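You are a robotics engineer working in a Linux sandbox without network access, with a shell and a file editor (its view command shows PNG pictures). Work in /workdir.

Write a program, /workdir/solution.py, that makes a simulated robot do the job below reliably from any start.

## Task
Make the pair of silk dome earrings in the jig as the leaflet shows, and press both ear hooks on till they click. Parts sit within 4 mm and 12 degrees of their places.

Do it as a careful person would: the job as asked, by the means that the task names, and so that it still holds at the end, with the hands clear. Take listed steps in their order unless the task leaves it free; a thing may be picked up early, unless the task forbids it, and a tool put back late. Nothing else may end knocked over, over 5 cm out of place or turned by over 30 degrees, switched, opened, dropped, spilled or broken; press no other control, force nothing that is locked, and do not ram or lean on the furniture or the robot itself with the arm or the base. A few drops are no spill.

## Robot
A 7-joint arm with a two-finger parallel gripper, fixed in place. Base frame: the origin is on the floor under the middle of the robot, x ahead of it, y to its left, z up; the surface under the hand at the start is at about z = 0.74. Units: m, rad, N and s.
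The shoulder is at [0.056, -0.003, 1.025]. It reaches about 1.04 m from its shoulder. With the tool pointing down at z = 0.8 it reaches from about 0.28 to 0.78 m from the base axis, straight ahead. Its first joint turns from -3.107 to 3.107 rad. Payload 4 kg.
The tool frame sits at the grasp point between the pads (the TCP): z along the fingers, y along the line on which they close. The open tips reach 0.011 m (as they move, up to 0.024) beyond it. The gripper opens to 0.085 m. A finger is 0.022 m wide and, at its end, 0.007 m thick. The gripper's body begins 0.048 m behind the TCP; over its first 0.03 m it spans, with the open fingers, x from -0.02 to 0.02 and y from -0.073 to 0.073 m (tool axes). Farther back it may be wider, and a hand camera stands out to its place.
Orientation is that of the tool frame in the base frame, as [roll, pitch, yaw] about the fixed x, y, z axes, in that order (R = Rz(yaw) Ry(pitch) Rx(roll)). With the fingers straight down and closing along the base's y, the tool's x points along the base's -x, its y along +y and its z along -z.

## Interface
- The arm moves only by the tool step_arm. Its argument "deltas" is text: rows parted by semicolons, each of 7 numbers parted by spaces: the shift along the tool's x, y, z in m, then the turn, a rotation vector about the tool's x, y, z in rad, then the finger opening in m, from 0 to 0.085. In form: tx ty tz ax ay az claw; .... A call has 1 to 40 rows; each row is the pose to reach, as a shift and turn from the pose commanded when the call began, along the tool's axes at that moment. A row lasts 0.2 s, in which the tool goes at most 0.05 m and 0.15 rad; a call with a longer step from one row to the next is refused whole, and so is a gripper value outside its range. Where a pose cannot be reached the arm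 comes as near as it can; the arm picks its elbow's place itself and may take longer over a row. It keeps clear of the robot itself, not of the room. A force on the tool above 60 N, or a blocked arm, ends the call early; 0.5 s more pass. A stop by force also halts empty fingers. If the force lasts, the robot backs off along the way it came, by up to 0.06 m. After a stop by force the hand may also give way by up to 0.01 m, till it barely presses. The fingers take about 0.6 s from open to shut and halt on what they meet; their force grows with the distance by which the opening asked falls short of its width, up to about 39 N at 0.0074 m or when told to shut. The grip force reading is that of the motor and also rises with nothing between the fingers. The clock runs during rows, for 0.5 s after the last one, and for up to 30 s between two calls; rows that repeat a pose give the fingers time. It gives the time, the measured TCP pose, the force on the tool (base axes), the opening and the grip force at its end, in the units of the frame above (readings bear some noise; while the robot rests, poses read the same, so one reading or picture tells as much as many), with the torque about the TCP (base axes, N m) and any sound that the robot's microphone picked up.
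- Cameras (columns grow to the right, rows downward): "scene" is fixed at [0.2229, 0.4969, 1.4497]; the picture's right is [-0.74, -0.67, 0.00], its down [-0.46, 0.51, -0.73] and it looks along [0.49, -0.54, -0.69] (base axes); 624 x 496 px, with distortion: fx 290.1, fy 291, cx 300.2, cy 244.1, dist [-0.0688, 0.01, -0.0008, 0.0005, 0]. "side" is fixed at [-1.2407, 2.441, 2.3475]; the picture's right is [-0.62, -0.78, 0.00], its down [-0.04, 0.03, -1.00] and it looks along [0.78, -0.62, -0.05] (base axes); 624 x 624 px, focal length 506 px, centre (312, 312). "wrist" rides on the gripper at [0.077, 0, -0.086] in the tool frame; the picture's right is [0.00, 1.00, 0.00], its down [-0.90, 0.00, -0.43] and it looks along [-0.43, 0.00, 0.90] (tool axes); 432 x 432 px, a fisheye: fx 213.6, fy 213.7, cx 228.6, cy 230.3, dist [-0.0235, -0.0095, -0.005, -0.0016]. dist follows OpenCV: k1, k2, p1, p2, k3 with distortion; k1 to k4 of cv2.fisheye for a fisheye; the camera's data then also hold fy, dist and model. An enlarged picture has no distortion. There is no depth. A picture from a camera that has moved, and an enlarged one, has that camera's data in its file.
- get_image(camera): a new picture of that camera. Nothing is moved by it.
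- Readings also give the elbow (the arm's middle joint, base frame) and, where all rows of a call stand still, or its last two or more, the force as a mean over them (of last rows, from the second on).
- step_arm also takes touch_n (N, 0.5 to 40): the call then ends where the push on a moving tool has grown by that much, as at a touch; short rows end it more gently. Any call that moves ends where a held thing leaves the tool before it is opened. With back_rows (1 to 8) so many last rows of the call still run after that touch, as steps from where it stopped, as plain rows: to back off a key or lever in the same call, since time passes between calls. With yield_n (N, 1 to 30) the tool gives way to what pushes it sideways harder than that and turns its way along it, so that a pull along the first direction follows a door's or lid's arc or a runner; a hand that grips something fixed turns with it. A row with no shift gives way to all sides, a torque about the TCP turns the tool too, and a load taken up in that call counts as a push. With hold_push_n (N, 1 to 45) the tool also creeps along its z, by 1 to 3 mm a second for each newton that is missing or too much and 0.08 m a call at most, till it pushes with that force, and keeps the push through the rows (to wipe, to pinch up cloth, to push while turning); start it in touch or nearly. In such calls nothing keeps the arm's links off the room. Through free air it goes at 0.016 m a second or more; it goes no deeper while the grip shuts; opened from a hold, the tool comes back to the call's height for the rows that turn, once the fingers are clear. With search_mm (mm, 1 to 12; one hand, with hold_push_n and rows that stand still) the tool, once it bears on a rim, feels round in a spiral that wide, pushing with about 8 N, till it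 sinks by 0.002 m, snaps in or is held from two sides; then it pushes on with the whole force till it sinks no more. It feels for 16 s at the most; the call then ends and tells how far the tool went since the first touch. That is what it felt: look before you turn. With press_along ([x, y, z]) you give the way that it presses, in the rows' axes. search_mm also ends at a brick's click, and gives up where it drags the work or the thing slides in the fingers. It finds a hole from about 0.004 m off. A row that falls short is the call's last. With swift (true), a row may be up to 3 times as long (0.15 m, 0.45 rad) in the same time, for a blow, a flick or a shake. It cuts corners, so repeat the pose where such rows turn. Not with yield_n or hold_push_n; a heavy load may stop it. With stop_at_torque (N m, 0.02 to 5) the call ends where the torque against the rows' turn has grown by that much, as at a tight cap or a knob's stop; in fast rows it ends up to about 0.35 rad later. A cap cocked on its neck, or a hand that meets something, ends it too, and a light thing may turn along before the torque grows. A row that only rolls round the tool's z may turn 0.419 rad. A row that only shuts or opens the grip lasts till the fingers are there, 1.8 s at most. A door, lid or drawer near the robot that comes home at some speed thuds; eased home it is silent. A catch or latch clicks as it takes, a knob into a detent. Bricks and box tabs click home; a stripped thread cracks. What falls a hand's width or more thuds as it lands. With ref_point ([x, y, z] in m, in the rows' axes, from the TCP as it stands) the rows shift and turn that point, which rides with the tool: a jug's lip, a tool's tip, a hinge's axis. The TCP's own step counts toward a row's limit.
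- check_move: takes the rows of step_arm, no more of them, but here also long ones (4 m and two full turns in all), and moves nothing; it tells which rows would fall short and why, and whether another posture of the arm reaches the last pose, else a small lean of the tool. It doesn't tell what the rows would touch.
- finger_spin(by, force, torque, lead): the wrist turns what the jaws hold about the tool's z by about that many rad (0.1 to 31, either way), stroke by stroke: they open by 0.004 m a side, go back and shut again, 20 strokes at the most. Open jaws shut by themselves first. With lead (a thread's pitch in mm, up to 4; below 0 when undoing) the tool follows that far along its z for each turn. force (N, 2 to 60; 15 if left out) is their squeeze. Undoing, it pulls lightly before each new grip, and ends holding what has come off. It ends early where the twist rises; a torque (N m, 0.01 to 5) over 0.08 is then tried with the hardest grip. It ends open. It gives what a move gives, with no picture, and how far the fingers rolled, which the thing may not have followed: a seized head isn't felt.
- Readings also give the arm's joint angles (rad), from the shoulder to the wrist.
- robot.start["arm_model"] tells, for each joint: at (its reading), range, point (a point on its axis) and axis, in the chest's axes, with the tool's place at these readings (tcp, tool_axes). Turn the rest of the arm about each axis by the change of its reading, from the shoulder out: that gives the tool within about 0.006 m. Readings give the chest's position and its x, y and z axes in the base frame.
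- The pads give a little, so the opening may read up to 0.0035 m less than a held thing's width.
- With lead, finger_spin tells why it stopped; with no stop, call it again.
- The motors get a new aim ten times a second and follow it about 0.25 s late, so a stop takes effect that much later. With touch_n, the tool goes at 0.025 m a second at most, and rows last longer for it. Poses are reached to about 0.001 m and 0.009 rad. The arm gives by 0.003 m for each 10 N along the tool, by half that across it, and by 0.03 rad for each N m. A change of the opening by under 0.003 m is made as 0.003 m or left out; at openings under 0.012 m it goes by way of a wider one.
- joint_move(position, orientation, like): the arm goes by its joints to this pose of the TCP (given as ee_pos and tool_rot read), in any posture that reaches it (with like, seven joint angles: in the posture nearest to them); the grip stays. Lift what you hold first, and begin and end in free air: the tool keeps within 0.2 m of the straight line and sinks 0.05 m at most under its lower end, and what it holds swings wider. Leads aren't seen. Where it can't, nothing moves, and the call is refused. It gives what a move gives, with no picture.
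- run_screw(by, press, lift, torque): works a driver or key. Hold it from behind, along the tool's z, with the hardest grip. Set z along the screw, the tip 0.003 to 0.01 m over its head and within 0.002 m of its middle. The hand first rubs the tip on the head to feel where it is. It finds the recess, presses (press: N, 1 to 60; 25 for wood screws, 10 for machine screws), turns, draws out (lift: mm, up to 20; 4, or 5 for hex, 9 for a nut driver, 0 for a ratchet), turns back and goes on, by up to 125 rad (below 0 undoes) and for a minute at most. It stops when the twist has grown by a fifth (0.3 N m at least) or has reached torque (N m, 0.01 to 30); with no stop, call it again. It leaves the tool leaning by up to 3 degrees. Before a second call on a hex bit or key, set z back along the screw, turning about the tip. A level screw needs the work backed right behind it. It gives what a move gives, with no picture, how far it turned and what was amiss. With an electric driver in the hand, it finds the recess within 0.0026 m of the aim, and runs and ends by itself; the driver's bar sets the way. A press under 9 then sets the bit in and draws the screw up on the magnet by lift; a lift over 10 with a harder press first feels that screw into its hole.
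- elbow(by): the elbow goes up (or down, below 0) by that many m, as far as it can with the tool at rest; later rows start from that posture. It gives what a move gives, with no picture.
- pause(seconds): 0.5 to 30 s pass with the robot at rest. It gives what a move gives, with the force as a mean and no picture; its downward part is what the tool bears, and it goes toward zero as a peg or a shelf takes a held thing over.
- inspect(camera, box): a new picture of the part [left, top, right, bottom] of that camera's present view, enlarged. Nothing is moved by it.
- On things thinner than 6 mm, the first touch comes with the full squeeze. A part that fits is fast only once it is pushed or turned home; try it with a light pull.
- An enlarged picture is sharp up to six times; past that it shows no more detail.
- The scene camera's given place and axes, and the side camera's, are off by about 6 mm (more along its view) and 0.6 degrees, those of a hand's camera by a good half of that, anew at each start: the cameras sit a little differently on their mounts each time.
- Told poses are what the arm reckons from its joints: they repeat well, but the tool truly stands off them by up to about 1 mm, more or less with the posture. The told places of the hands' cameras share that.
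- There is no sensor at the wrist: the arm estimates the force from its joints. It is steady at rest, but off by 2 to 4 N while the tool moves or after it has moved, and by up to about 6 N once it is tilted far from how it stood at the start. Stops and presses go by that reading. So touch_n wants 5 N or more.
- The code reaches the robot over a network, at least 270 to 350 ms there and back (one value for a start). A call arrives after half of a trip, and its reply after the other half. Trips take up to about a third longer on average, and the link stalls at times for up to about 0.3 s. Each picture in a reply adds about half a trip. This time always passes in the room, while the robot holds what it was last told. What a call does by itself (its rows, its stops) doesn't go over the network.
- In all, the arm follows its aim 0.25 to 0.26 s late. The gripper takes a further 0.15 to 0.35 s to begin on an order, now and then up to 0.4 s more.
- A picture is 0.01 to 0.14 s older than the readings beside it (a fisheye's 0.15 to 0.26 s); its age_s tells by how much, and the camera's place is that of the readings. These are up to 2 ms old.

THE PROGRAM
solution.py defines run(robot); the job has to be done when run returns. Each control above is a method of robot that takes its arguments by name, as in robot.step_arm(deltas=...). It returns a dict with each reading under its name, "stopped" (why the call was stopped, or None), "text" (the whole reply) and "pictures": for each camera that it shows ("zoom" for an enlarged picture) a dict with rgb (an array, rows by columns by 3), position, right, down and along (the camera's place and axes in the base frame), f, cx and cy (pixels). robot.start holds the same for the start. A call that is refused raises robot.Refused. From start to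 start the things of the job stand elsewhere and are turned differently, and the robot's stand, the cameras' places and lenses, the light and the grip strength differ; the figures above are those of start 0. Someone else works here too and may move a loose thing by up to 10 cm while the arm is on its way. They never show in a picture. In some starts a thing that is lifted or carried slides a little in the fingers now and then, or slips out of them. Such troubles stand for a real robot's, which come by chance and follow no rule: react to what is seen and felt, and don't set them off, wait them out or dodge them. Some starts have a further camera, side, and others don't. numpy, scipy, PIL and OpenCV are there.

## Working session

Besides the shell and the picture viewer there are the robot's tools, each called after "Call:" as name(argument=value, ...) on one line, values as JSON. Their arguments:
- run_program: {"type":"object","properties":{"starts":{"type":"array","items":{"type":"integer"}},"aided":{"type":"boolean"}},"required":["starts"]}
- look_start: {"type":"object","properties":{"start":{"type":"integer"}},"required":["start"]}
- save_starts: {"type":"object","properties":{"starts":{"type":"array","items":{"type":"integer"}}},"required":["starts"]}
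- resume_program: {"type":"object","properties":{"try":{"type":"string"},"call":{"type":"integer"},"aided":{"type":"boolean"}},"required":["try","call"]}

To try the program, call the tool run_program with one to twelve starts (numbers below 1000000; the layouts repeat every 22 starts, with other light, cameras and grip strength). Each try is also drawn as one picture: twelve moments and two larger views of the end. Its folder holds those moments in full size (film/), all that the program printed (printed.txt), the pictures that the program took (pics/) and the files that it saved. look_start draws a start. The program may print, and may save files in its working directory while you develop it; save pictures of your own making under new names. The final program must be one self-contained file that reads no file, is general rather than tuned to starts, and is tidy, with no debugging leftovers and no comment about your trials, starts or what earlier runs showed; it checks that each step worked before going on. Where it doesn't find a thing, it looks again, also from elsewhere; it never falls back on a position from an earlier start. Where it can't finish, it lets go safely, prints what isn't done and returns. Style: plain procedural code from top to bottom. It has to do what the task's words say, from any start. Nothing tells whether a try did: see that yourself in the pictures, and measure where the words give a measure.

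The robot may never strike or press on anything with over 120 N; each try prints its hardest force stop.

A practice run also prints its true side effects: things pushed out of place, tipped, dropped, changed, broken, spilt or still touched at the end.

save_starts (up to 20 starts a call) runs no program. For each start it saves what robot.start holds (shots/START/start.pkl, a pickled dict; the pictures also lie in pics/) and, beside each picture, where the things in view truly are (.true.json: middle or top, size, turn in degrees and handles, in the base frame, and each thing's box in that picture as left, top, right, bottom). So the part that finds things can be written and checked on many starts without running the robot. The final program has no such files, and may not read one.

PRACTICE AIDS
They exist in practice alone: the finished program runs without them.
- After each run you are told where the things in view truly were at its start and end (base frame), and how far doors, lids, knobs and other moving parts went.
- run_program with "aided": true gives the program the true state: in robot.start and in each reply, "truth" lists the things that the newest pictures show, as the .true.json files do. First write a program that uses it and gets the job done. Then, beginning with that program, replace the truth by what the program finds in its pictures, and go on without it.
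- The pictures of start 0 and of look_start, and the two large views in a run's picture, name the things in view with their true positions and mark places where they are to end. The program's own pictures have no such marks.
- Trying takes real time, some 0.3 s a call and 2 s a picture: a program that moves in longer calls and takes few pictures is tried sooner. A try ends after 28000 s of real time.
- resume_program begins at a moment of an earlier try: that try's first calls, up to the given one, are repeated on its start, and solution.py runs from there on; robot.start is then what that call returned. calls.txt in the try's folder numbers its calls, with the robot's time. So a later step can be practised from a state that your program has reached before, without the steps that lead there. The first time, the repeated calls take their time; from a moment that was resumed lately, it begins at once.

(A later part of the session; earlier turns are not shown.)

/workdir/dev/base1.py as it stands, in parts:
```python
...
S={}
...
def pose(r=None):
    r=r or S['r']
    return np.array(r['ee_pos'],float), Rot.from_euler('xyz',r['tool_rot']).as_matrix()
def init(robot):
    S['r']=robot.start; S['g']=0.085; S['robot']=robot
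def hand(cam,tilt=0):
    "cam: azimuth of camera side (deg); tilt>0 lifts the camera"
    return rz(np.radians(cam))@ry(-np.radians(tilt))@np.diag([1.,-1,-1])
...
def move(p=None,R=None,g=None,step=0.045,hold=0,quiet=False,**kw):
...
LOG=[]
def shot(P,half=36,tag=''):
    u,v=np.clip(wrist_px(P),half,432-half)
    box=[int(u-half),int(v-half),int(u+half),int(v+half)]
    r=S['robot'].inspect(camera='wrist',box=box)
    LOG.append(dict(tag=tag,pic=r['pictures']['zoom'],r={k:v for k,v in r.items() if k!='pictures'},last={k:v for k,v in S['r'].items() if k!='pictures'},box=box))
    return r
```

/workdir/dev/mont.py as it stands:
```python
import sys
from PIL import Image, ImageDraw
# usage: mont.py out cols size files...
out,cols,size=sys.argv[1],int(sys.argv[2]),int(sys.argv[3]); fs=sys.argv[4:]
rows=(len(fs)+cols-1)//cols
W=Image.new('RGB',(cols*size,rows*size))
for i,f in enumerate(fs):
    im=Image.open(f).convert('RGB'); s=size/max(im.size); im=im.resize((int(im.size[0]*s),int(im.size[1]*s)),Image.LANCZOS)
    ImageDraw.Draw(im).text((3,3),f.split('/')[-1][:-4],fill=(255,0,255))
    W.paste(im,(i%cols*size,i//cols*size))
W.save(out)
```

```bash
cd /workdir; d=$(ls -d runs/* | tail -1); cat $d/printed.txt | cut -c1-190 | head -48; ls $d
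```

```text
jmove [0.4999, -0.0004, 0.9999] [0.003, 0.354, 0.014, 1.573, -0.01, 1.216, 1.585] [ 0.    0.35  0.    1.58 -0.    1.21  1.57] 3.3
move [ 0.523 -0.005  0.86 ] err [-0.4 -0.6  0.2] [-7.  2.  3.] F [0.1, 0.6, 0.4] w 0.085 0.0 stop None q [ 0.2  0.6  0.3  1.7 -0.2  0.9  0.2] t 6.6
move [ 0.523 -0.005  0.776] err [0.6 0.4 0. ] [ 0. -2. -3.] F [0.9, 0.6, 1.1] w 0.085 0.1 stop None q [ 0.2  0.7  0.3  1.8 -0.3  0.6  0.3] t 10.8
move [ 0.5236 -0.0046  0.776 ] err [ 0.  -0.2  0. ] [2. 2. 0.] F [0.9, -0.7, 1.9] w 0.064 39.4 stop None q [ 0.2  0.7  0.3  1.8 -0.3  0.6  0.3] t 13.3
move [ 0.523 -0.005  0.82 ] err [-0.4  0.2  0. ] [-2. -0. -0.] F [1.1, -0.9, -10.8] w 0.064 38.7 stop None q [ 0.2  0.6  0.3  1.8 -0.3  0.8  0.3] t 14.8
time: 16.6
ee_pos: [0.5226, -0.005, 0.8197]
tool_rot: [3.135, -0.002, 0.017]
force: [0.9, -1.1, -10.7]
mean force: [1.15, -1.01, -10.94]
moment: [0.18, -0.04, -0.09]
grip_width: 0.064
grip_force: 39.1
move [0.44 0.   0.82] err [ 0.8 -0.3 -0.1] [6. 2. 2.] F [0.6, 0.1, -9.4] w 0.064 38.5 stop None q [-0.1  0.5 -0.1  2.   0.1  0.6  1.5] t 20.1
move [0.44  0.    0.755] err [ 0.7  0.4 23.6] [-2.  0.  1.] F [0.3, -0.6, -1.5] w 0.0636 0.0 stop stopped in row 6: the force on the tool changed by as much as was asked; the commanded pose 
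move [4.407e-01 4.000e-04 7.786e-01] err [-0.4  0.   0. ] [ 2. -0. -1.] F [0.1, -0.7, -1.7] w 0.085 0.0 stop None q [-0.1  0.6 -0.1  2.1  0.1  0.5  1.4] t 25.0
move [0.44 0.   0.85] err [-0.7 -0.   0.3] [-2. -2.  2.] F [1.6, -0.4, -0.9] w 0.085 0.1 stop None q [-0.1  0.5 -0.2  2.   0.1  0.7  1.5] t 26.4
move [0.44  0.13  0.775] err [ 0.  -0.3 -0.7] [-4.  2. -4.] F [0.5, -0.8, -1.7] w 0.085 0.0 stop None q [ 0.2  0.7 -0.1  2.   0.2  0.5  1.1] t 28.7
move [0.44 0.13 0.74] err [ 0.1  0.2 10.8] [ 2. -0. -0.] F [-0.1, -1.0, 0.3] w 0.085 0.1 stop stopped in row 14: the force on the tool changed by as much as was asked; the commanded pose now
move [0.44 0.13 0.8 ] err [-0.6 -0.2 -0.2] [-4.  0.  0.] F [1.5, -0.2, -1.3] w 0.085 0.1 stop None q [ 0.2  0.6 -0.1  2.   0.1  0.6  1.1] t 33.7
move [0.44  0.13  0.775] err [ 0.3 -0.1  0.2] [ 7.  2. -3.] F [0.0, -0.7, -0.1] w 0.0406 0.0 stop None q [ 0.2  0.7 -0.1  2.   0.2  0.5  1.1] t 35.3
move [0.44 0.13 0.74] err [ 1.  -0.1 22.3] [-5. -2.  0.] F [-0.4, -0.6, 0.9] w 0.0406 0.2 stop stopped in row 9: the force on the tool changed by as much as was asked; the commanded pose now
move [0.44 0.13 0.8 ] err [-1.2  0.6  0.1] [-0.  2. -0.] F [0.2, -0.1, -0.4] w 0.0406 0.1 stop None q [ 0.2  0.6 -0.2  2.   0.2  0.6  1.1] t 39.2
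move [0.44  0.13  0.775] err [ 0.2 -0.4 -0.7] [ 2. -2.  6.] F [0.1, -0.4, 0.8] w 0.0144 0.0 stop None q [ 0.2  0.7 -0.1  2.   0.2  0.5  1.1] t 40.9
move [0.44 0.13 0.74] err [ 0.5 -0.3 24. ] [0. 0. 0.] F [0.2, -0.5, -0.2] w 0.0144 0.0 stop stopped in row 9: the force on the tool changed by as much as was asked; the commanded pose now li
move [0.44 0.13 0.8 ] err [-0.8  0.  -0.2] [-2.  2. -0.] F [0.1, -1.2, -1.0] w 0.0144 0.0 stop None q [ 0.2  0.6 -0.2  2.   0.2  0.6  1.1] t 44.7
move [0.4392 0.13   0.7998] err [0.6 0.4 0.1] [ 2. -2.  0.] F [0.2, -1.0, -0.8] w 0.085 0.1 stop None q [ 0.2  0.6 -0.2  2.   0.2  0.6  1.1] t 46.6
move [0.44 0.13 0.85] err [-0.1 -0.2  0.9] [-2.  2. -0.] F [-0.6, -0.1, -1.2] w 0.085 0.1 stop None q [ 0.2  0.5 -0.2  1.9  0.1  0.7  1.1] t 48.0
move [0.44  0.    0.813] err [-0.2 -0.5 -1.1] [ 6. -2. -2.] F [0.9, -0.4, -0.4] w 0.085 0.2 stop None q [-0.3  0.6 -0.5  2.   0.4  0.6  2.2] t 50.9
move [0.44  0.    0.883] err [ 0.3 -0.4  0.7] [-4.  2. -2.] F [-0.4, -0.9, -1.0] w 0.085 0.1 stop None q [-0.4  0.4 -0.5  2.   0.3  0.8  2.3] t 53.0
move [0.44  0.    0.813] err [-0.2 -0.4  0.2] [-1. -0.  2.] F [-0.1, -1.2, -0.8] w 0.085 0.1 stop None q [-0.1  0.5 -0.2  2.   0.2  0.6  1.4] t 56.4
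move [ 0.44   -0.0211  0.8083] err [ 0.4  0.  -0.3] [ 4. -0.  4.] F [0.7, 1.0, -0.1] w 0.085 0.2 stop None q [-0.8  0.7 -0.6  2.  -0.1  0.7  1.9] t 58.9
move [0.44  0.    0.813] err [-0.1  0.8  0.3] [ 4.  3. -1.] F [-0.1, -0.8, -0.3] w 0.085 0.0 stop None q [ 0.2  0.5  0.2  2.1 -0.2  0.6  0.2] t 63.9
move [0.4639 0.     0.8288] err [-0.  -0.1 -0.4] [-4.  4. -1.] F [-0.1, 0.7, 0.4] w 0.085 0.1 stop None q [ 0.1  0.7  0.2  1.6 -0.1  1.2  0.1] t 66.4
move [0.44  0.    0.813] err [ 0.1 -0.2  0.1] [-4.  0. -2.] F [0.6, -0.6, -1.4] w 0.085 0.1 stop None q [ 0.4  0.6  0.6  2.1 -0.5  0.6 -1.1] t 71.0
move [0.44   0.0211 0.8083] err [-0.3 -0.4 -0.1] [-4. -2.  5.] F [1.0, 0.3, 0.1] w 0.085 0.1 stop None q [ 1.   0.8  0.9  2.  -0.3  0.7 -1.6] t 73.5
move [0.44  0.    0.813] err [1.  0.7 0.4] [ 6. -0. -2.] F [0.8, -0.5, -0.7] w 0.085 0.0 stop None q [ 0.6  0.7  0.9  2.1 -0.8  0.8 -1.9] t 77.5
move [0.45  0.01  0.813] err [-0.9 -0.1 -0.4] [-5.  2. -3.] F [0.3, -1.7, -0.2] w 0.085 0.2 stop None q [ 0.6  0.7  0.9  2.  -0.8  0.8 -1.9] t 79.2
move [0.45  0.01  0.813] err [0.5 0.1 0.4] [ 2. -3.  4.] F [-0.3, -0.4, 0.5] w 0.085 0.1 stop None q [ 0.6  0.7  0.9  2.  -0.8  0.8 -1.9] t 80.2
move [0.45  0.01  0.813] err [-0.6  0.3 -0.7] [ 2. -2.  2.] F [-1.2, -0.5, 0.1] w 0.085 0.1 stop None q [ 0.6  0.7  0.9  2.  -0.8  0.8 -1.9] t 81.3
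move [0.45  0.01  0.813] err [ 0.  -0.6  0.9] [-4.  4. -7.] F [0.0, 0.3, -0.7] w 0.085 0.0 stop None q [ 0.6  0.7  0.9  2.  -0.8  0.8 -1.9] t 82.5
move [0.452 0.011 0.813] err [ 0.5  0.  -0.5] [ 2. -2.  2.] F [-0.9, 0.3, -1.2] w 0.085 0.1 stop None q [ 0.6  0.7  0.9  2.  -0.8  0.8 -1.9] t 83.5
move [0.452 0.011 0.813] err [-0.5  0.1 -0.4] [ 2. -2.  2.] F [-0.6, 0.6, -1.2] w 0.085 0.0 stop None q [ 0.6  0.7  0.9  2.  -0.8  0.8 -1.9] t 84.6
move [0.452 0.011 0.813] err [ 0.4 -0.1  0.7] [ 2. -2.  2.] F [0.2, 0.9, -1.3] w 0.085 0.0 stop None q [ 0.6  0.7  0.9  2.  -0.8  0.8 -1.9] t 85.7
move [0.45 0.1  0.9 ] err [-0.1  0.   0.1] [ 2. -4. -7.] F [0.2, -1.0, -0.3] w 0.085 0.0 stop None q [ 0.1  0.4 -0.1  1.9  0.1  0.9  1.3] t 92.5
move [0.55  0.16  0.863] err [-0.3 -0.3 -1.1] [4. 3. 5.] F [0.9, -0.9, -0.9] w 0.085 0.0 stop None q [ 0.2  0.7 -0.1  1.5  0.1  1.   1.2] t 94.4
move [0.55  0.16  0.858] err [0.5 0.3 0.7] [ 5.  1. -0.] F [-1.5, 0.4, 0.9] w 0.085 0.1 stop None q [0.7 1.  0.1 1.2 0.4 1.4 0.8] t 97.4
move [0.615 0.186 0.818] err [-0.1 -0.1  0.5] [-4.  2. -5.] F [-0.5, -1.0, -0.1] w 0.085 0.0 stop None q [ 0.3  0.9 -0.1  1.3  0.1  1.   1.2] t 100.2
calls.txt
film
film.png
log.pkl
pics
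printed.txt
solution.py
```

```bash
cd /workdir; cat > /tmp/a.py <<'E'
import pickle,numpy as np
from scipy.spatial.transform import Rotation as Rot
L=pickle.load(open('runs/005_start1/log.pkl','rb'))
np.set_printoptions(precision=4,suppress=True,linewidth=200)
print(L[0]['r'].keys())
for l in L:
    pic=l['pic']; C=np.c_[pic['right'],pic['down'],pic['along']]
    p=np.array(l['last']['ee_pos']); R=Rot.from_euler('xyz',l['last']['tool_rot']).as_matrix()
    print(l['tag'],p,R.T@(pic['position']-p),(R.T@C)[:,2],(R.T@C)[:,0],l['box'],pic['f'],pic['cx'],pic['cy'])
E
python3 /tmp/a.py; ls runs/005_start1/pics/*.png | wc -l; python3 dev/mont.py /tmp/m.png 4 400 $(ls runs/005_start1/pics/*.png | tail -13 | head -12)
```

```text
dict_keys(['stopped', 'text', '2.78 times; it has an f, cx and cy of its own'])
jig [ 0.4398 -0.0005  0.8119] [ 0.0771  0.0005 -0.0858] [-0.4295  0.0015  0.9031] [-0.      1.     -0.0018] [159, 175, 299, 315] 594.8 214.3 167.2
jig [ 0.4403 -0.0004  0.8837] [ 0.0772  0.0005 -0.0855] [-0.4293 -0.0001  0.9031] [0.     1.0001 0.0002] [158, 141, 298, 281] 590.1 217.9 279.1
jig [ 0.4398 -0.0004  0.8132] [ 0.0776  0.0003 -0.086 ] [-0.4294 -0.0005  0.9031] [0.0008 1.     0.0009] [158, 174, 298, 314] 595.8 217.8 170.6
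jig [ 0.4404 -0.0211  0.808 ] [ 0.0771 -0.0001 -0.0855] [-0.4292 -0.0006  0.9032] [0.0009 1.     0.0011] [158, 175, 298, 315] 594.8 217.8 167.2
jig [0.4399 0.0008 0.8133] [ 0.0768 -0.0004 -0.0856] [-0.4303 -0.0009  0.9026] [0.0014 1.     0.0016] [159, 175, 299, 315] 594.8 214.3 167.2
jig [ 0.4639 -0.0001  0.8284] [ 0.0769 -0.0003 -0.0859] [-0.4309  0.0002  0.9024] [0.0007 1.     0.    ] [158, 163, 298, 303] 604.9 217.9 206.8
jig [ 0.4401 -0.0002  0.8131] [ 0.0763  0.     -0.0857] [-0.4307  0.0009  0.9025] [ 0.0007  1.     -0.0006] [158, 175, 298, 315] 594.8 217.8 167.2
jig [0.4397 0.0207 0.8082] [ 0.0761  0.0001 -0.0859] [-0.4302 -0.0006  0.9028] [0.0006 1.     0.0009] [157, 175, 297, 315] 594.8 221.2 167.2
jig [0.441  0.0007 0.8134] [ 0.0767  0.0003 -0.0855] [-0.4309  0.0017  0.9024] [ 0.0012  1.     -0.0013] [158, 173, 298, 313] 596.4 217.9 174.0
pin [0.5497 0.1597 0.8619] [ 0.0771 -0.0001 -0.0859] [-0.4281  0.0005  0.9037] [ 0.0002  1.     -0.0004] [174, 173, 284, 283] 796.3 214.3 225.5
pin [0.5505 0.1603 0.8587] [ 0.0772 -0.0002 -0.0858] [-0.4296  0.0012  0.903 ] [ 0.0006  1.     -0.001 ] [173, 122, 283, 232] 738.1 218.4 425.5
bead [0.6149 0.1859 0.8185] [ 0.0773  0.0001 -0.0858] [-0.43   -0.0002  0.9028] [-0.0004  1.     -0.    ] [192, 202, 264, 274] 1248.8 219.8 168.8
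bead [0.6143 0.1862 0.8324] [ 0.0772  0.     -0.0861] [-0.43    0.0013  0.9028] [ 0.0007  1.     -0.0011] [193, 142, 265, 214] 1171.0 213.6 521.5
dome [0.6448 0.1038 0.8214] [ 0.0771 -0.0001 -0.0854] [-0.4303 -0.001   0.9027] [-0.0004  1.      0.0009] [191, 202, 263, 274] 1248.8 225.4 168.8
dome [0.6434 0.1039 0.8357] [ 0.0776  0.0001 -0.0861] [-0.4292  0.0005  0.9033] [ 0.0002  1.     -0.0005] [194, 141, 266, 213] 1165.0 207.3 526.3
hook [0.6763 0.0105 0.8175] [ 0.0772  0.0001 -0.0857] [-0.4291 -0.001   0.9032] [0.0001 1.     0.0013] [191, 202, 263, 274] 1248.8 225.4 168.8
hook [0.6766 0.0102 0.8324] [ 0.0776 -0.0002 -0.086 ] [-0.4289 -0.0002  0.9033] [0.     1.     0.0002] [192, 141, 264, 213] 1165.0 219.6 526.3
spacer [ 0.6208 -0.155   0.8154] [ 0.077   0.0003 -0.0857] [-0.4304  0.0003  0.9027] [-0.0007  1.     -0.0007] [192, 202, 264, 274] 1248.8 219.8 168.8
spacer [ 0.621  -0.1553  0.8296] [ 0.0774 -0.     -0.0859] [-0.4291  0.0016  0.9033] [ 0.0004  1.     -0.0016] [192, 141, 264, 213] 1165.0 219.6 526.3
25
```

View /tmp/m.png

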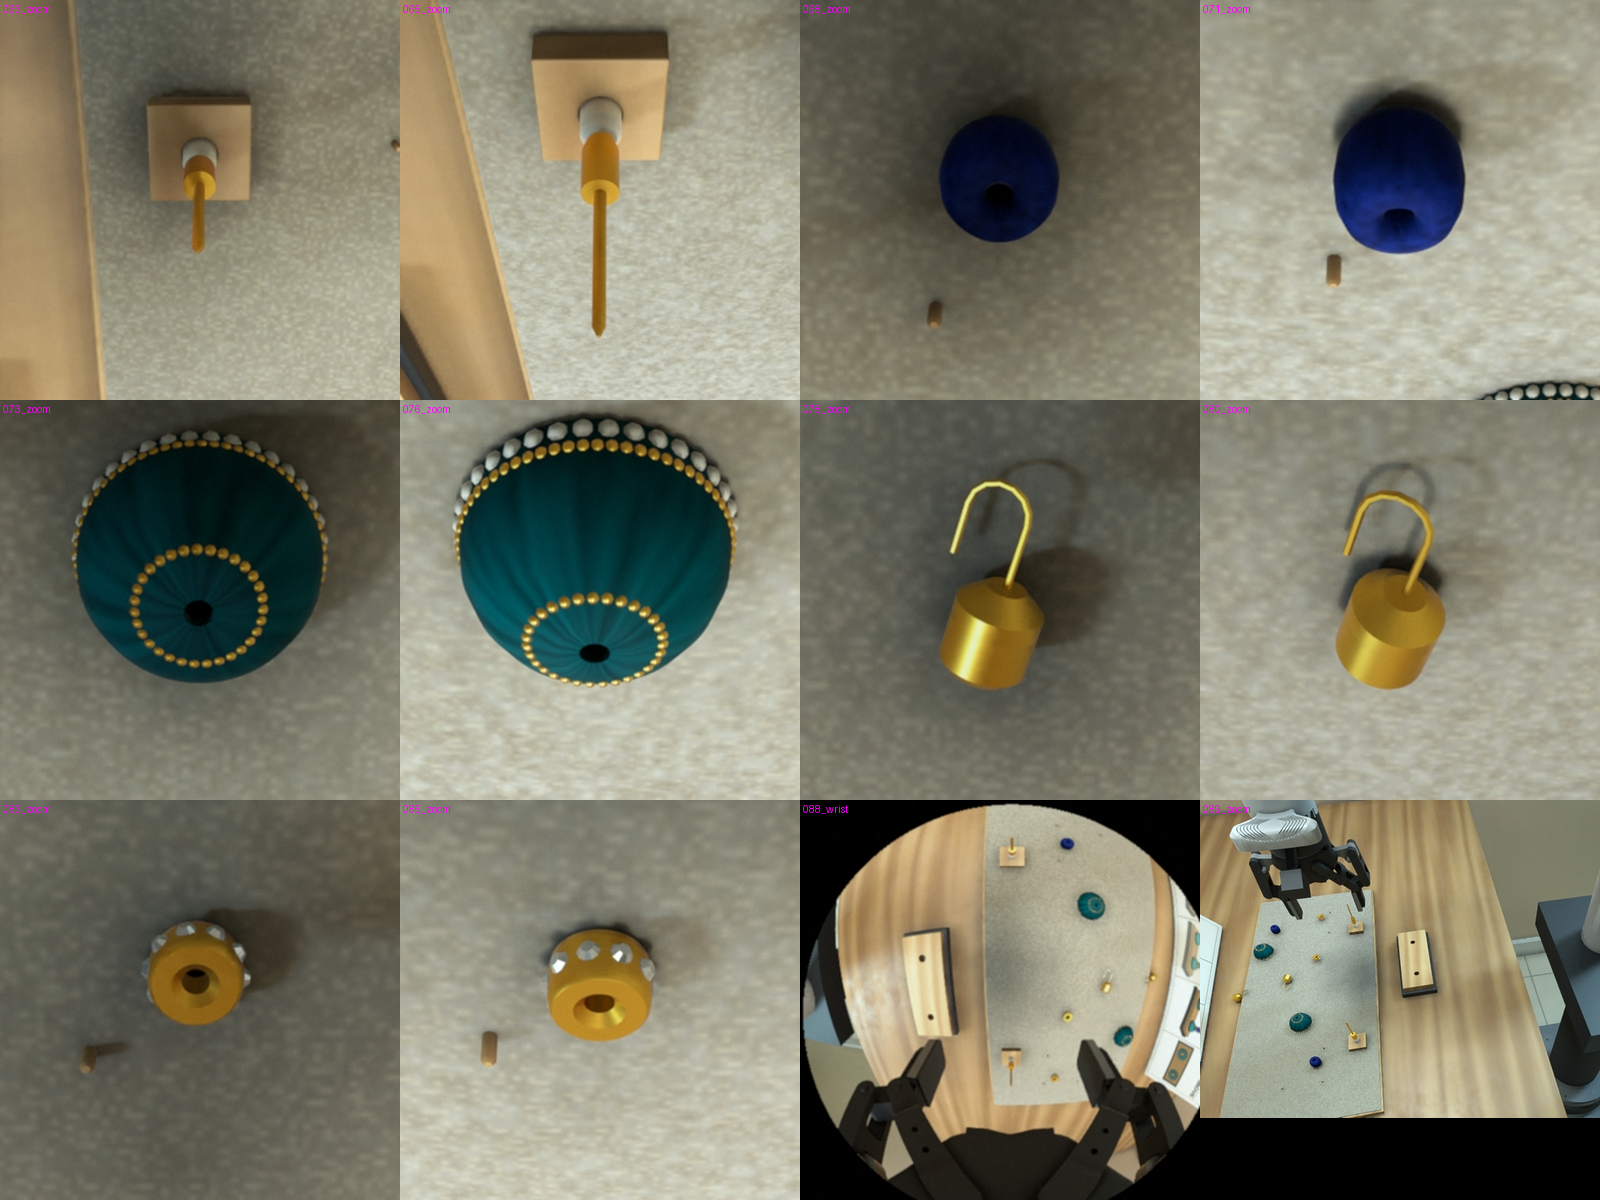

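```bash
cd /workdir; cat > /tmp/a.py <<'E'
import pickle,numpy as np,cv2
from scipy.spatial.transform import Rotation as Rot
from scipy.optimize import least_squares
from PIL import Image
L=pickle.load(open('runs/005_start1/log.pkl','rb'))
np.set_printoptions(precision=4,suppress=True,linewidth=200)
def proj(pic,P,c=np.zeros(6)):
    C=np.c_[pic['right'],pic['down'],pic['along']]
    pos=pic['position']+C@c[:3]; C=C@Rot.from_rotvec(c[3:6]).as_matrix()
    q=(np.atleast_2d(P)-pos)@C
    return q[:,:2]/q[:,2:]*pic['f']+[pic['cx'],pic['cy']]
H=np.array([[0.441,0.041,0.763],[0.441,-0.043,0.763]])
tiles=[]
for l in L[:9]:
    pic=l['pic']
    for h in H:
        u=proj(pic,h)[0]
        t=cv2.getRectSubPix(pic['rgb'],(80,80),tuple(u)); tiles.append(cv2.resize(t,(240,240),interpolation=cv2.INTER_CUBIC))
W=np.vstack([np.hstack(tiles[i*6:i*6+6]) for i in range(3)])
Image.fromarray(W).save('/tmp/m.png')
E
python3 /tmp/a.py; python3 dev/mont.py /tmp/m2.png 2 624 $(ls runs/005_start1/pics/*.png | tail -2)
```

```text
(no output)
```

View /tmp/m.png

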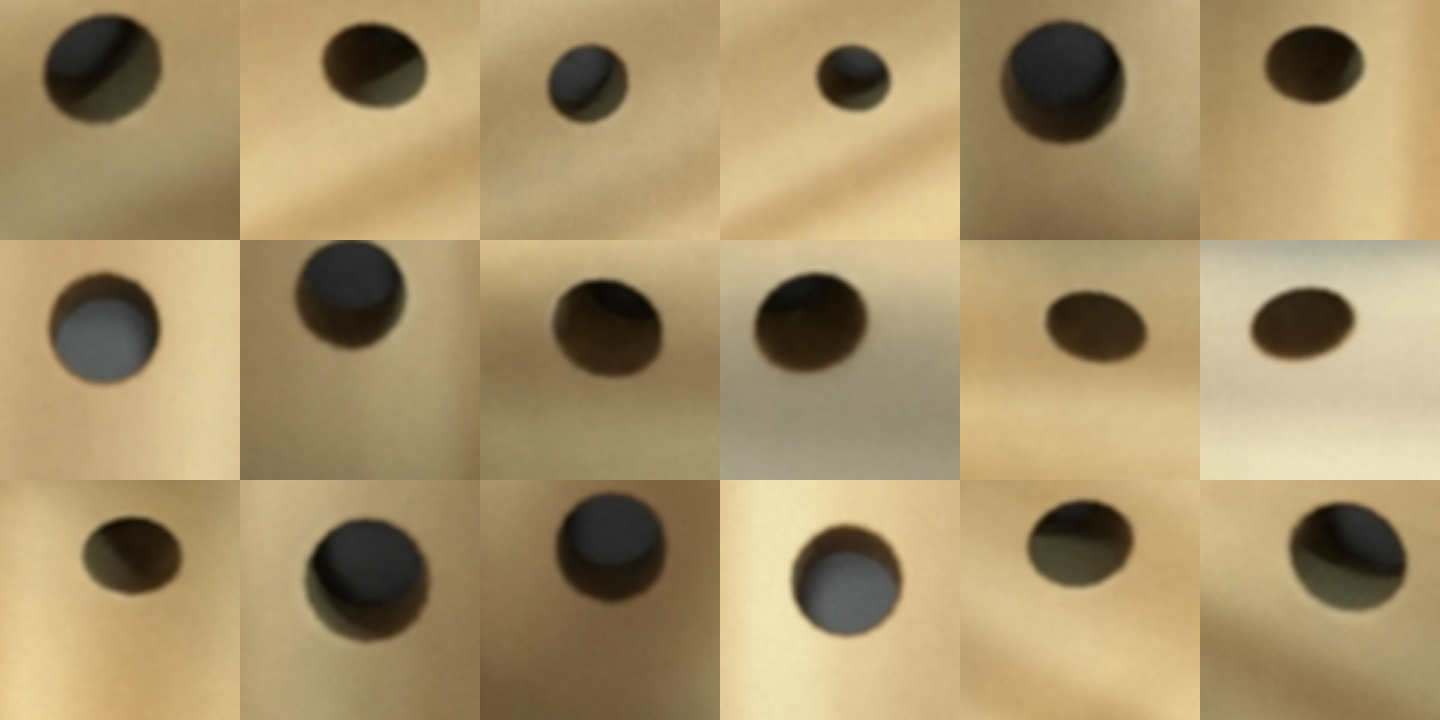

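View /tmp/m2.png

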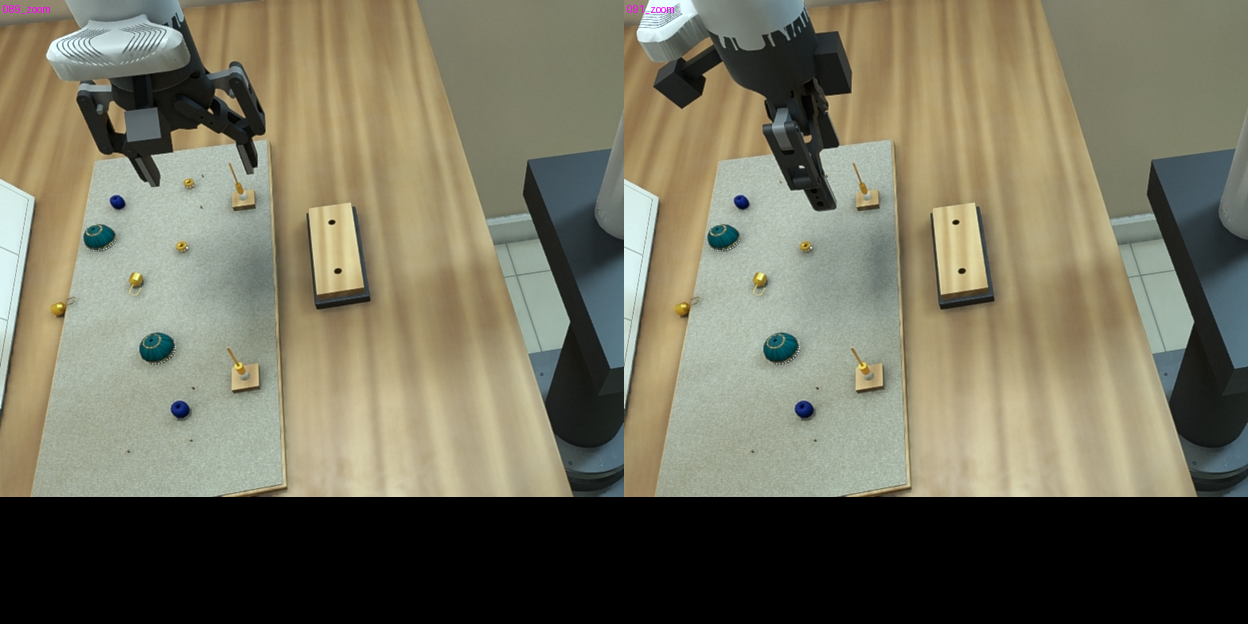

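```bash
cd /workdir; cat > /tmp/a.py <<'E'
import pickle,numpy as np,cv2
from scipy.spatial.transform import Rotation as Rot
from scipy.optimize import least_squares
from scipy import ndimage as ndi
from PIL import Image
L=pickle.load(open('runs/005_start1/log.pkl','rb'))
np.set_printoptions(precision=4,suppress=True,linewidth=200)
def cam(pic,c):
    C=np.c_[pic['right'],pic['down'],pic['along']]
    return pic['position']+C@c[:3], C@Rot.from_rotvec(c[3:6]).as_matrix()
def proj(pic,P,c=np.zeros(6)):
    pos,C=cam(pic,c)
    q=(np.atleast_2d(P)-pos)@C
    return q[:,:2]/q[:,2:]*pic['f']+[pic['cx'],pic['cy']]
H=np.array([[0.441,0.041,0.763],[0.441,-0.043,0.763]])
obs=[]
for i,l in enumerate(L[:9]):
    pic=l['pic']; g=pic['rgb'][...,0].astype(float)
    m=g<0.65*ndi.median_filter(g,size=75)
    lab,n=ndi.label(m)
    for j,h in enumerate(H):
        u=proj(pic,h)[0]
        cs=np.array(ndi.center_of_mass(m,lab,range(1,n+1)))[:,::-1]; ar=ndi.sum(m,lab,range(1,n+1))
        k=np.argmin(np.linalg.norm(cs-u,axis=1)+1000*(ar<200))
        c0=cs[k]; a=np.linspace(0,2*np.pi,48,endpoint=False); rr=np.arange(6,28,0.25)
        X=c0[0]+np.cos(a)[:,None]*rr; Y=c0[1]+np.sin(a)[:,None]*rr
        pr=ndi.map_coordinates(g,[Y,X],order=1); d=ndi.gaussian_filter1d(pr,3,axis=1,order=1)
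        r=rr[d.argmax(1)]
        obs.append((i,j,c0+np.c_[np.cos(a),np.sin(a)]*r[:,None]))
def res(x,sel,full=False,mode=0):
    c=x[:6]; Hh=x[6:12].reshape(2,3); out=[]; cen=[]
    for i,j,pts in obs:
        if i not in sel: continue
        pic=L[i]['pic']; pos,C=cam(pic,c)
        d=np.c_[(pts-[pic['cx'],pic['cy']])/pic['f']/(1+x[13]),np.ones(len(pts))]@C.T
        P=pos+d*((Hh[j,2]-pos[2])/d[:,2])[:,None]
        v=P[:,:2]-Hh[j,:2]
        out.append((np.linalg.norm(v,axis=1)-x[12])*1e3); 
        if full:
            A=np.c_[2*v,np.ones(len(v))]; s=np.linalg.lstsq(A,(v**2).sum(1),rcond=None)[0]
            print(i,j,np.round(s[:2]*1e3,2),np.round(1e3*np.sqrt(s[2]+s[0]**2+s[1]**2),2))
    return np.r_[np.concatenate(out),x[:3]/0.003*0.3,x[3:6]/0.005*0.3,x[13]*(1e4 if mode==0 else 1)]
x0=np.r_[np.zeros(6),H.ravel(),0.005,0]
for sel,mode in ((range(9),0),(range(9),1),([0,1,2,4,6,8],0),([2,3,6,7],0),([0,1,3,4,8],0)):
    s=least_squares(res,x0,args=(sel,False,mode),loss='soft_l1',f_scale=0.3,x_scale=0.001)
    print(list(sel),s.x,np.linalg.norm(s.x[6:9]-s.x[9:12]),np.std(s.fun))
    if len(sel)==9 and mode==0: res(s.x,sel,True); np.save('/tmp/cal5.npy',s.x[:6])
E
python3 /tmp/a.py
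```

```text
[0, 1, 2, 3, 4, 5, 6, 7, 8] [-0.0002  0.0046  0.0025  0.0049  0.0015 -0.012   0.4393  0.0394  0.763   0.4409 -0.0402  0.7628  0.0047  0.    ] 0.07968314857706156 0.16498528409751842
0 0 [ 0.13 -0.06] 4.68
0 1 [ 0.14 -0.07] 4.62
1 0 [-0.01 -0.04] 4.67
1 1 [ 0.02 -0.07] 4.62
2 0 [ 0.02 -0.01] 4.72
2 1 [0.11 0.02] 4.64
3 0 [-0.06 -0.01] 4.75
3 1 [-0.11 -0.  ] 4.69
4 0 [0.01 0.36] 4.72
4 1 [0.01 0.31] 4.76
5 0 [ 0.02 -0.26] 4.7
5 1 [ 0.19 -0.51] 4.72
6 0 [-0.05  0.12] 4.64
6 1 [-0.04  0.25] 4.69
7 0 [ 0.13 -0.02] 4.71
7 1 [-0.05 -0.12] 4.71
8 0 [-0.24 -0.05] 4.64
8 1 [-0.2   0.04] 4.65
[0, 1, 2, 3, 4, 5, 6, 7, 8] [-0.0002  0.0047  0.0017  0.0059  0.0014 -0.0122  0.4393  0.0394  0.763   0.4409 -0.0402  0.7628  0.0047  0.0066] 0.07953898531428558 0.163807499175855
[0, 1, 2, 4, 6, 8] [ 0.0002  0.0074 -0.0034  0.0055 -0.0008 -0.0018  0.4397  0.0395  0.7693  0.4404 -0.0401  0.7693  0.0047  0.    ] 0.07964984874276387 0.13573890769571986
[2, 3, 6, 7] [ 0.0008  0.0038  0.0028 -0.0003 -0.0047 -0.0012  0.4398  0.0394  0.7632  0.4404 -0.0401  0.7632  0.0047  0.    ] 0.07948152646940826 0.08976893157572892
[0, 1, 3, 4, 8] [ 0.0003  0.0047  0.0028  0.0064 -0.0009 -0.0037  0.4397  0.0395  0.7627  0.4405 -0.0401  0.7626  0.0047  0.    ] 0.07962840011452428 0.13706219430038605
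```

```bash
cd /workdir; cat > dev/vis0.py <<'E'
import pickle,numpy as np,cv2
from scipy.spatial.transform import Rotation as Rot
from scipy.optimize import least_squares
from scipy import ndimage as ndi
from PIL import Image
np.set_printoptions(precision=4,suppress=True,linewidth=200)
def cam(pic,c):
    C=np.c_[pic['right'],pic['down'],pic['along']]
    return pic['position']+C@c[:3], C@Rot.from_rotvec(c[3:6]).as_matrix()
def proj(pic,P,c):
    pos,C=cam(pic,c)
    q=(np.atleast_2d(P)-pos)@C
    return q[:,:2]/q[:,2:]*pic['f']+[pic['cx'],pic['cy']]
def rect(pic,c,P,a,span=(-0.002,0.03),w=0.02,res=20000):
    "resample picture on the plane through axis a at P, facing the camera"
    pos,C=cam(pic,c); s=np.cross(a,pos-P); s/=np.linalg.norm(s)
    hs=np.arange(span[1],span[0],-1/res); ws=np.arange(-w,w,1/res)
    X=P+hs[:,None,None]*a+ws[None,:,None]*s
    u=proj(pic,X.reshape(-1,3),c).reshape(len(hs),len(ws),2).astype(np.float32)
    im=cv2.remap(pic['rgb'],u[...,0],u[...,1],cv2.INTER_CUBIC)
    for k in range(int(np.ceil(span[0]*1000)),int(span[1]*1000)):
        y=int((span[1]-k/1000)*res); cv2.line(im,(0,y),(20 if k%5==0 else 8,y),(255,0,255),1)
        if k%5==0: cv2.putText(im,str(k),(22,y+4),0,0.4,(255,0,255))
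    for k in range(-int(w*1000),int(w*1000)):
        x=int((k/1000+w)*res); cv2.line(im,(x,0),(x,20 if k%5==0 else 8),(255,0,255),1)
    return im
E
cat dev/base1.py > solution.py; cat >> solution.py <<'E'
def run(robot):
  try:
    init(robot)
    move([0.5,0.05,0.9],hand(90))
    for i in range(5):
        r=robot.pause(seconds=0.5); print(r['ee_pos'],r['tool_rot'],r['force'])
    move([0.52,0.05,0.88],hand(90),hold=5)
    for i in range(4):
        r=robot.pause(seconds=0.5); print(r['ee_pos'],r['tool_rot'],r['force'])
    S['r']=r
    for i in range(4):
        move(pose()[0]+[0.0005,0,0])
        r=robot.pause(seconds=0.5); print(r['ee_pos'],r['tool_rot'],r['force']); S['r']=r
    for i in range(4):
        r=robot.step_arm(deltas='0 0 0 0 0 0 0.085'); print('zero',r['ee_pos'],r['tool_rot'],r['force']); S['r']=r
    for nm,P,cam,dz in (('pin',[0.55,0.16,0.783],120,0.05),('bead',[0.615,0.186,0.758],120,0.04),('dome',[0.644,0.104,0.761],140,0.04),('hook',[0.676,0.01,0.757],165,0.04),('spacer',[0.621,-0.155,0.755],-130,0.04)):
        P=np.array(P)
        R=hand(cam,-40); back=np.array([np.cos(np.radians(cam)),np.sin(np.radians(cam)),0])
        move(P+[0,0,0.13]+0.06*back,R,hold=2)
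        move(P+[0,0,dz]+0.06*back,R,hold=2)
        shot(P,50 if nm=='pin' else 36,nm)
        move(P+[0,0,0.13]+0.06*back,R,hold=2)
  finally:
    pickle.dump(LOG,open('log.pkl','wb'))
E
```

```text
(no output)
```

Call:
resume_program(try="005_start1", call=10)

```text
start 1: the program ran to its end; ended at 97 s after 44 calls; force stops 0; side effects: none; picture: runs/006_start1/film.png
truly, at the start (base frame, m): earring jig middle [0.523, -0.005, 0.762], turned -179.0 degrees; pearl drop pin middle [0.55, 0.16, 0.783], turned -90.0 degrees; silk dome middle [0.725, -0.076, 0.761], turned 9.0 degrees; stone spacer middle [0.625, -0.042, 0.755], turned -169.0 degrees; silk bead middle [0.615, 0.186, 0.758], turned 8.0 degrees; pearl drop pin middle [0.55, -0.11, 0.783], turned -90.0 degrees; silk dome middle [0.644, 0.104, 0.761], turned -129.0 degrees; stone spacer middle [0.621, -0.155, 0.755], turned -7.0 degrees; silk bead middle [0.709, -0.134, 0.758], turned -42.0 degrees; ear hook middle [0.676, 0.01, 0.757], turned 163.0 degrees; ear hook middle [0.755, 0.019, 0.75], turned -90.0 degrees; earring board middle [0.635, 0.025, 0.749], turned -90.0 degrees
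truly, at the end (base frame, m): earring jig middle [0.441, -0.001, 0.751], turned -90.0 degrees; pearl drop pin middle [0.55, 0.16, 0.783], turned -90.0 degrees; silk dome middle [0.725, -0.076, 0.761], turned 9.0 degrees; stone spacer middle [0.625, -0.042, 0.755], turned -169.0 degrees; silk bead middle [0.615, 0.186, 0.758], turned 8.0 degrees; pearl drop pin middle [0.55, -0.11, 0.783], turned -90.0 degrees; silk dome middle [0.644, 0.104, 0.761], turned -129.0 degrees; stone spacer middle [0.621, -0.155, 0.755], turned -7.0 degrees; silk bead middle [0.709, -0.134, 0.758], turned -42.0 degrees; ear hook middle [0.676, 0.01, 0.757], turned 163.0 degrees; ear hook middle [0.755, 0.019, 0.75], turned -90.0 degrees; earring board middle [0.635, 0.025, 0.749], turned -90.0 degrees; earring leaflet middle [0.907, 0.037, 0.873], turned -86.0 degrees
0.8, -0.2, -0.5]
zero [0.5224, 0.0501, 0.8795] [-3.14, -0.002, 1.567] [-0.9, -0.2, -0.6]
zero [0.5224, 0.0501, 0.8795] [-3.14, -0.002, 1.567] [-0.8, 0.0, -0.4]
zero [0.5224, 0.0501, 0.8795] [-3.14, -0.002, 1.567] [-0.7, -0.2, -0.3]
zero [0.5224, 0.0501, 0.8795] [-3.14, -0.002, 1.567] [-1.1, -0.1, -0.6]
move [0.52  0.212 0.913] err [-1.3 -0.2  0.5] [-6.  0. -1.] F [-1.0, -0.2, 0.1] w 0.085 0.0 stop None q [ 0.8  0.7 -0.   1.5  0.7  1.2  0.9] t 59.0
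move [0.52  0.212 0.833] err [ 0.6 -0.9 -0.1] [ 6.  2. -1.] F [-1.1, -0.1, -0.5] w 0.085 0.1 stop None q [0.8 0.8 0.  1.6 0.7 1.1 0.8] t 60.8
move [0.52  0.212 0.913] err [-0.4  0.7  0.5] [-3. -2.  1.] F [1.2, -1.0, -1.0] w 0.085 0.0 stop None q [ 0.8  0.7 -0.   1.5  0.7  1.2  0.9] t 63.1
move [0.585 0.238 0.888] err [-0.3 -0.2 -1.1] [-1. -2.  1.] F [-0.1, -1.0, -0.7] w 0.085 0.1 stop None q [0.8 0.9 0.  1.3 0.7 1.3 1. ] t 64.8
move [0.585 0.238 0.798] err [ 0.2 -0.4  0.4] [-1. -2.  1.] F [-0.8, -1.3, -0.1] w 0.085 0.1 stop None q [0.8 1.  0.  1.3 0.7 1.2 0.9] t 66.4
move [0.585 0.238 0.888] err [ 0.  -0.2  0.2] [-4.  4. -3.] F [-0.5, -1.0, -1.9] w 0.085 0.1 stop None q [ 0.8  0.9 -0.   1.3  0.7  1.3  1. ] t 68.5
move [0.598  0.1426 0.891 ] err [ 0.3 -0.2 -0.1] [5. 4. 3.] F [-0.7, -0.5, -1.8] w 0.085 0.1 stop None q [0.6 0.7 0.  1.7 1.  0.8 1.1] t 70.8
move [0.598  0.1426 0.801 ] err [-0.7  0.2 -0.6] [-1. -2. -3.] F [-0.7, 0.4, -0.1] w 0.085 0.0 stop None q [0.7 0.8 0.1 1.8 1.1 0.7 0.9] t 72.4
move [0.598  0.1426 0.891 ] err [0.5 0.1 0.4] [-1.  0. -3.] F [-1.3, -1.2, -0.8] w 0.085 0.0 stop None q [0.6 0.7 0.  1.7 1.  0.8 1.1] t 74.8
move [0.618  0.0255 0.887 ] err [-0.4 -0.2 -0.2] [ 1. -2.  3.] F [0.1, -2.0, -0.7] w 0.085 0.1 stop None q [0.3 0.5 0.2 2.1 1.9 0.2 0.8] t 77.5
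move [0.618  0.0255 0.797 ] err [-0.2  0.4  0.2] [ 1. -2.  4.] F [0.1, -1.3, -0.4] w 0.085 0.2 stop None q [ 0.1  0.8 -0.2  2.1  2.3  0.5  0.5] t 79.2
move [0.618  0.0255 0.887 ] err [-0.   0.3  0. ] [-0.  3.  1.] F [-1.2, -1.5, -0.8] w 0.085 0.1 stop None q [0.3 0.5 0.1 2.1 1.9 0.2 0.9] t 81.6
move [ 0.5824 -0.201   0.885 ] err [ 1.6 -0.9  0.8] [-1.  3. -7.] F [0.3, -2.1, 0.0] w 0.085 0.1 stop None q [-1.1  0.9 -0.6  1.5 -0.3  0.9 -1.4] t 92.6
move [ 0.5824 -0.201   0.795 ] err [-0.5  0.5  0.1] [ 2. -2.  4.] F [2.1, -1.7, -0.9] w 0.085 0.1 stop None q [-1.1  1.  -0.6  1.5 -0.3  0.7 -1.3] t 94.5
move [ 0.5824 -0.201   0.885 ] err [0.1 0.5 0.3] [-1. -2. -3.] F [1.8, -2.1, 0.1] w 0.085 0.0 stop None q [-1.1  0.9 -0.6  1.5 -0.3  0.9 -1.4] t 96.6
```

```bash
cd /workdir; head -26 runs/006_start1/printed.txt | cut -c1-130; cat > /tmp/a.py <<'E'
exec(open('dev/vis0.py').read())
c=np.load('/tmp/cal5.npy')
L=pickle.load(open('runs/006_start1/log.pkl','rb'))
Z=np.array([0,0,1.])
ims=[rect(L[0]['pic'],c,np.array([0.55,0.16,0.751]),Z,(-0.002,0.068),0.01,11400),
 rect(L[1]['pic'],c,np.array([0.615,0.186,0.751]),Z,(-0.003,0.017),0.012),
 rect(L[2]['pic'],c,np.array([0.644,0.104,0.751]),Z,(-0.006,0.024),0.02,13333),
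 rect(L[4]['pic'],c,np.array([0.621,-0.155,0.751]),Z,(-0.005,0.015),0.012), L[3]['pic']['rgb']]
W=np.zeros((840,1300,3),np.uint8)
for im,(x,y) in zip(ims,[(0,0),(240,0),(730,0),(240,410),(730,405)]):
    W[y:y+im.shape[0],x:x+im.shape[1]]=im
Image.fromarray(W).save('/tmp/m.png')
E
python3 /tmp/a.py
```

```text
move [0.5  0.05 0.9 ] err [-0.4  0.4  0. ] [-4. -2. -5.] F [-0.2, -1.2, -0.8] w 0.085 0.0 stop None q [-0.   0.5 -0.2  1.7  0.1  0
[0.4993, 0.0502, 0.8997] [3.137, 0.0, 1.576] [-0.4, -1.1, -0.7]
[0.4993, 0.0502, 0.8997] [3.138, 0.0, 1.576] [-0.3, -1.1, -0.7]
[0.4993, 0.0502, 0.8997] [3.138, 0.0, 1.576] [-0.2, -1.2, -0.6]
[0.4993, 0.0502, 0.8997] [3.138, 0.0, 1.576] [-0.1, -1.2, -0.6]
[0.4993, 0.0502, 0.8997] [3.138, 0.0, 1.576] [-0.2, -1.2, -0.6]
move [0.52 0.05 0.88] err [ 0.3 -0.4 -0.4] [2. 2. 4.] F [-0.7, -0.2, -0.4] w 0.085 0.1 stop None q [-0.   0.6 -0.2  1.7  0.1  0.9 
[0.5203, 0.0496, 0.8795] [-3.14, -0.002, 1.567] [-0.6, -0.2, -0.4]
[0.5203, 0.0496, 0.8796] [-3.14, -0.002, 1.567] [-0.7, -0.2, -0.5]
[0.5203, 0.0496, 0.8796] [-3.14, -0.002, 1.567] [-0.7, -0.3, -0.6]
[0.5203, 0.0496, 0.8796] [-3.14, -0.002, 1.567] [-0.8, -0.3, -0.4]
move [0.5208 0.0496 0.8796] err [-0.5  0.   0. ] [0. 0. 0.] F [-0.8, -0.1, -0.2] w 0.085 0.1 stop None q [-0.   0.6 -0.2  1.7  0.1
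[0.5203, 0.0496, 0.8796] [-3.14, -0.002, 1.567] [-0.9, -0.3, -0.3]
move [0.5208 0.0496 0.8796] err [ 0.4 -0.3 -0.2] [2. 0. 0.] F [-0.8, 0.3, -0.1] w 0.085 0.1 stop None q [-0.   0.6 -0.2  1.7  0.1 
[0.5212, 0.0493, 0.8795] [-3.14, -0.002, 1.567] [-0.8, 0.1, -0.1]
move [0.5217 0.0493 0.8795] err [-0.5  0.   0. ] [0. 0. 0.] F [-0.8, 0.0, -0.4] w 0.085 0.0 stop None q [-0.   0.6 -0.2  1.7  0.1 
[0.5212, 0.0493, 0.8795] [-3.14, -0.002, 1.567] [-0.8, 0.3, -0.2]
move [0.5217 0.0493 0.8795] err [ 0.7  0.9 -0.1] [2. 0. 0.] F [-0.8, 0.0, -0.5] w 0.085 0.0 stop None q [-0.   0.6 -0.2  1.7  0.1 
[0.5224, 0.0501, 0.8795] [-3.14, -0.002, 1.567] [-0.8, -0.2, -0.5]
zero [0.5224, 0.0501, 0.8795] [-3.14, -0.002, 1.567] [-0.9, -0.2, -0.6]
zero [0.5224, 0.0501, 0.8795] [-3.14, -0.002, 1.567] [-0.8, 0.0, -0.4]
zero [0.5224, 0.0501, 0.8795] [-3.14, -0.002, 1.567] [-0.7, -0.2, -0.3]
zero [0.5224, 0.0501, 0.8795] [-3.14, -0.002, 1.567] [-1.1, -0.1, -0.6]
move [0.52  0.212 0.913] err [-1.3 -0.2  0.5] [-6.  0. -1.] F [-1.0, -0.2, 0.1] w 0.085 0.0 stop None q [ 0.8  0.7 -0.   1.5  0.7 
move [0.52  0.212 0.833] err [ 0.6 -0.9 -0.1] [ 6.  2. -1.] F [-1.1, -0.1, -0.5] w 0.085 0.1 stop None q [0.8 0.8 0.  1.6 0.7 1.1 
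move [0.52  0.212 0.913] err [-0.4  0.7  0.5] [-3. -2.  1.] F [1.2, -1.0, -1.0] w 0.085 0.0 stop None q [ 0.8  0.7 -0.   1.5  0.7 
```

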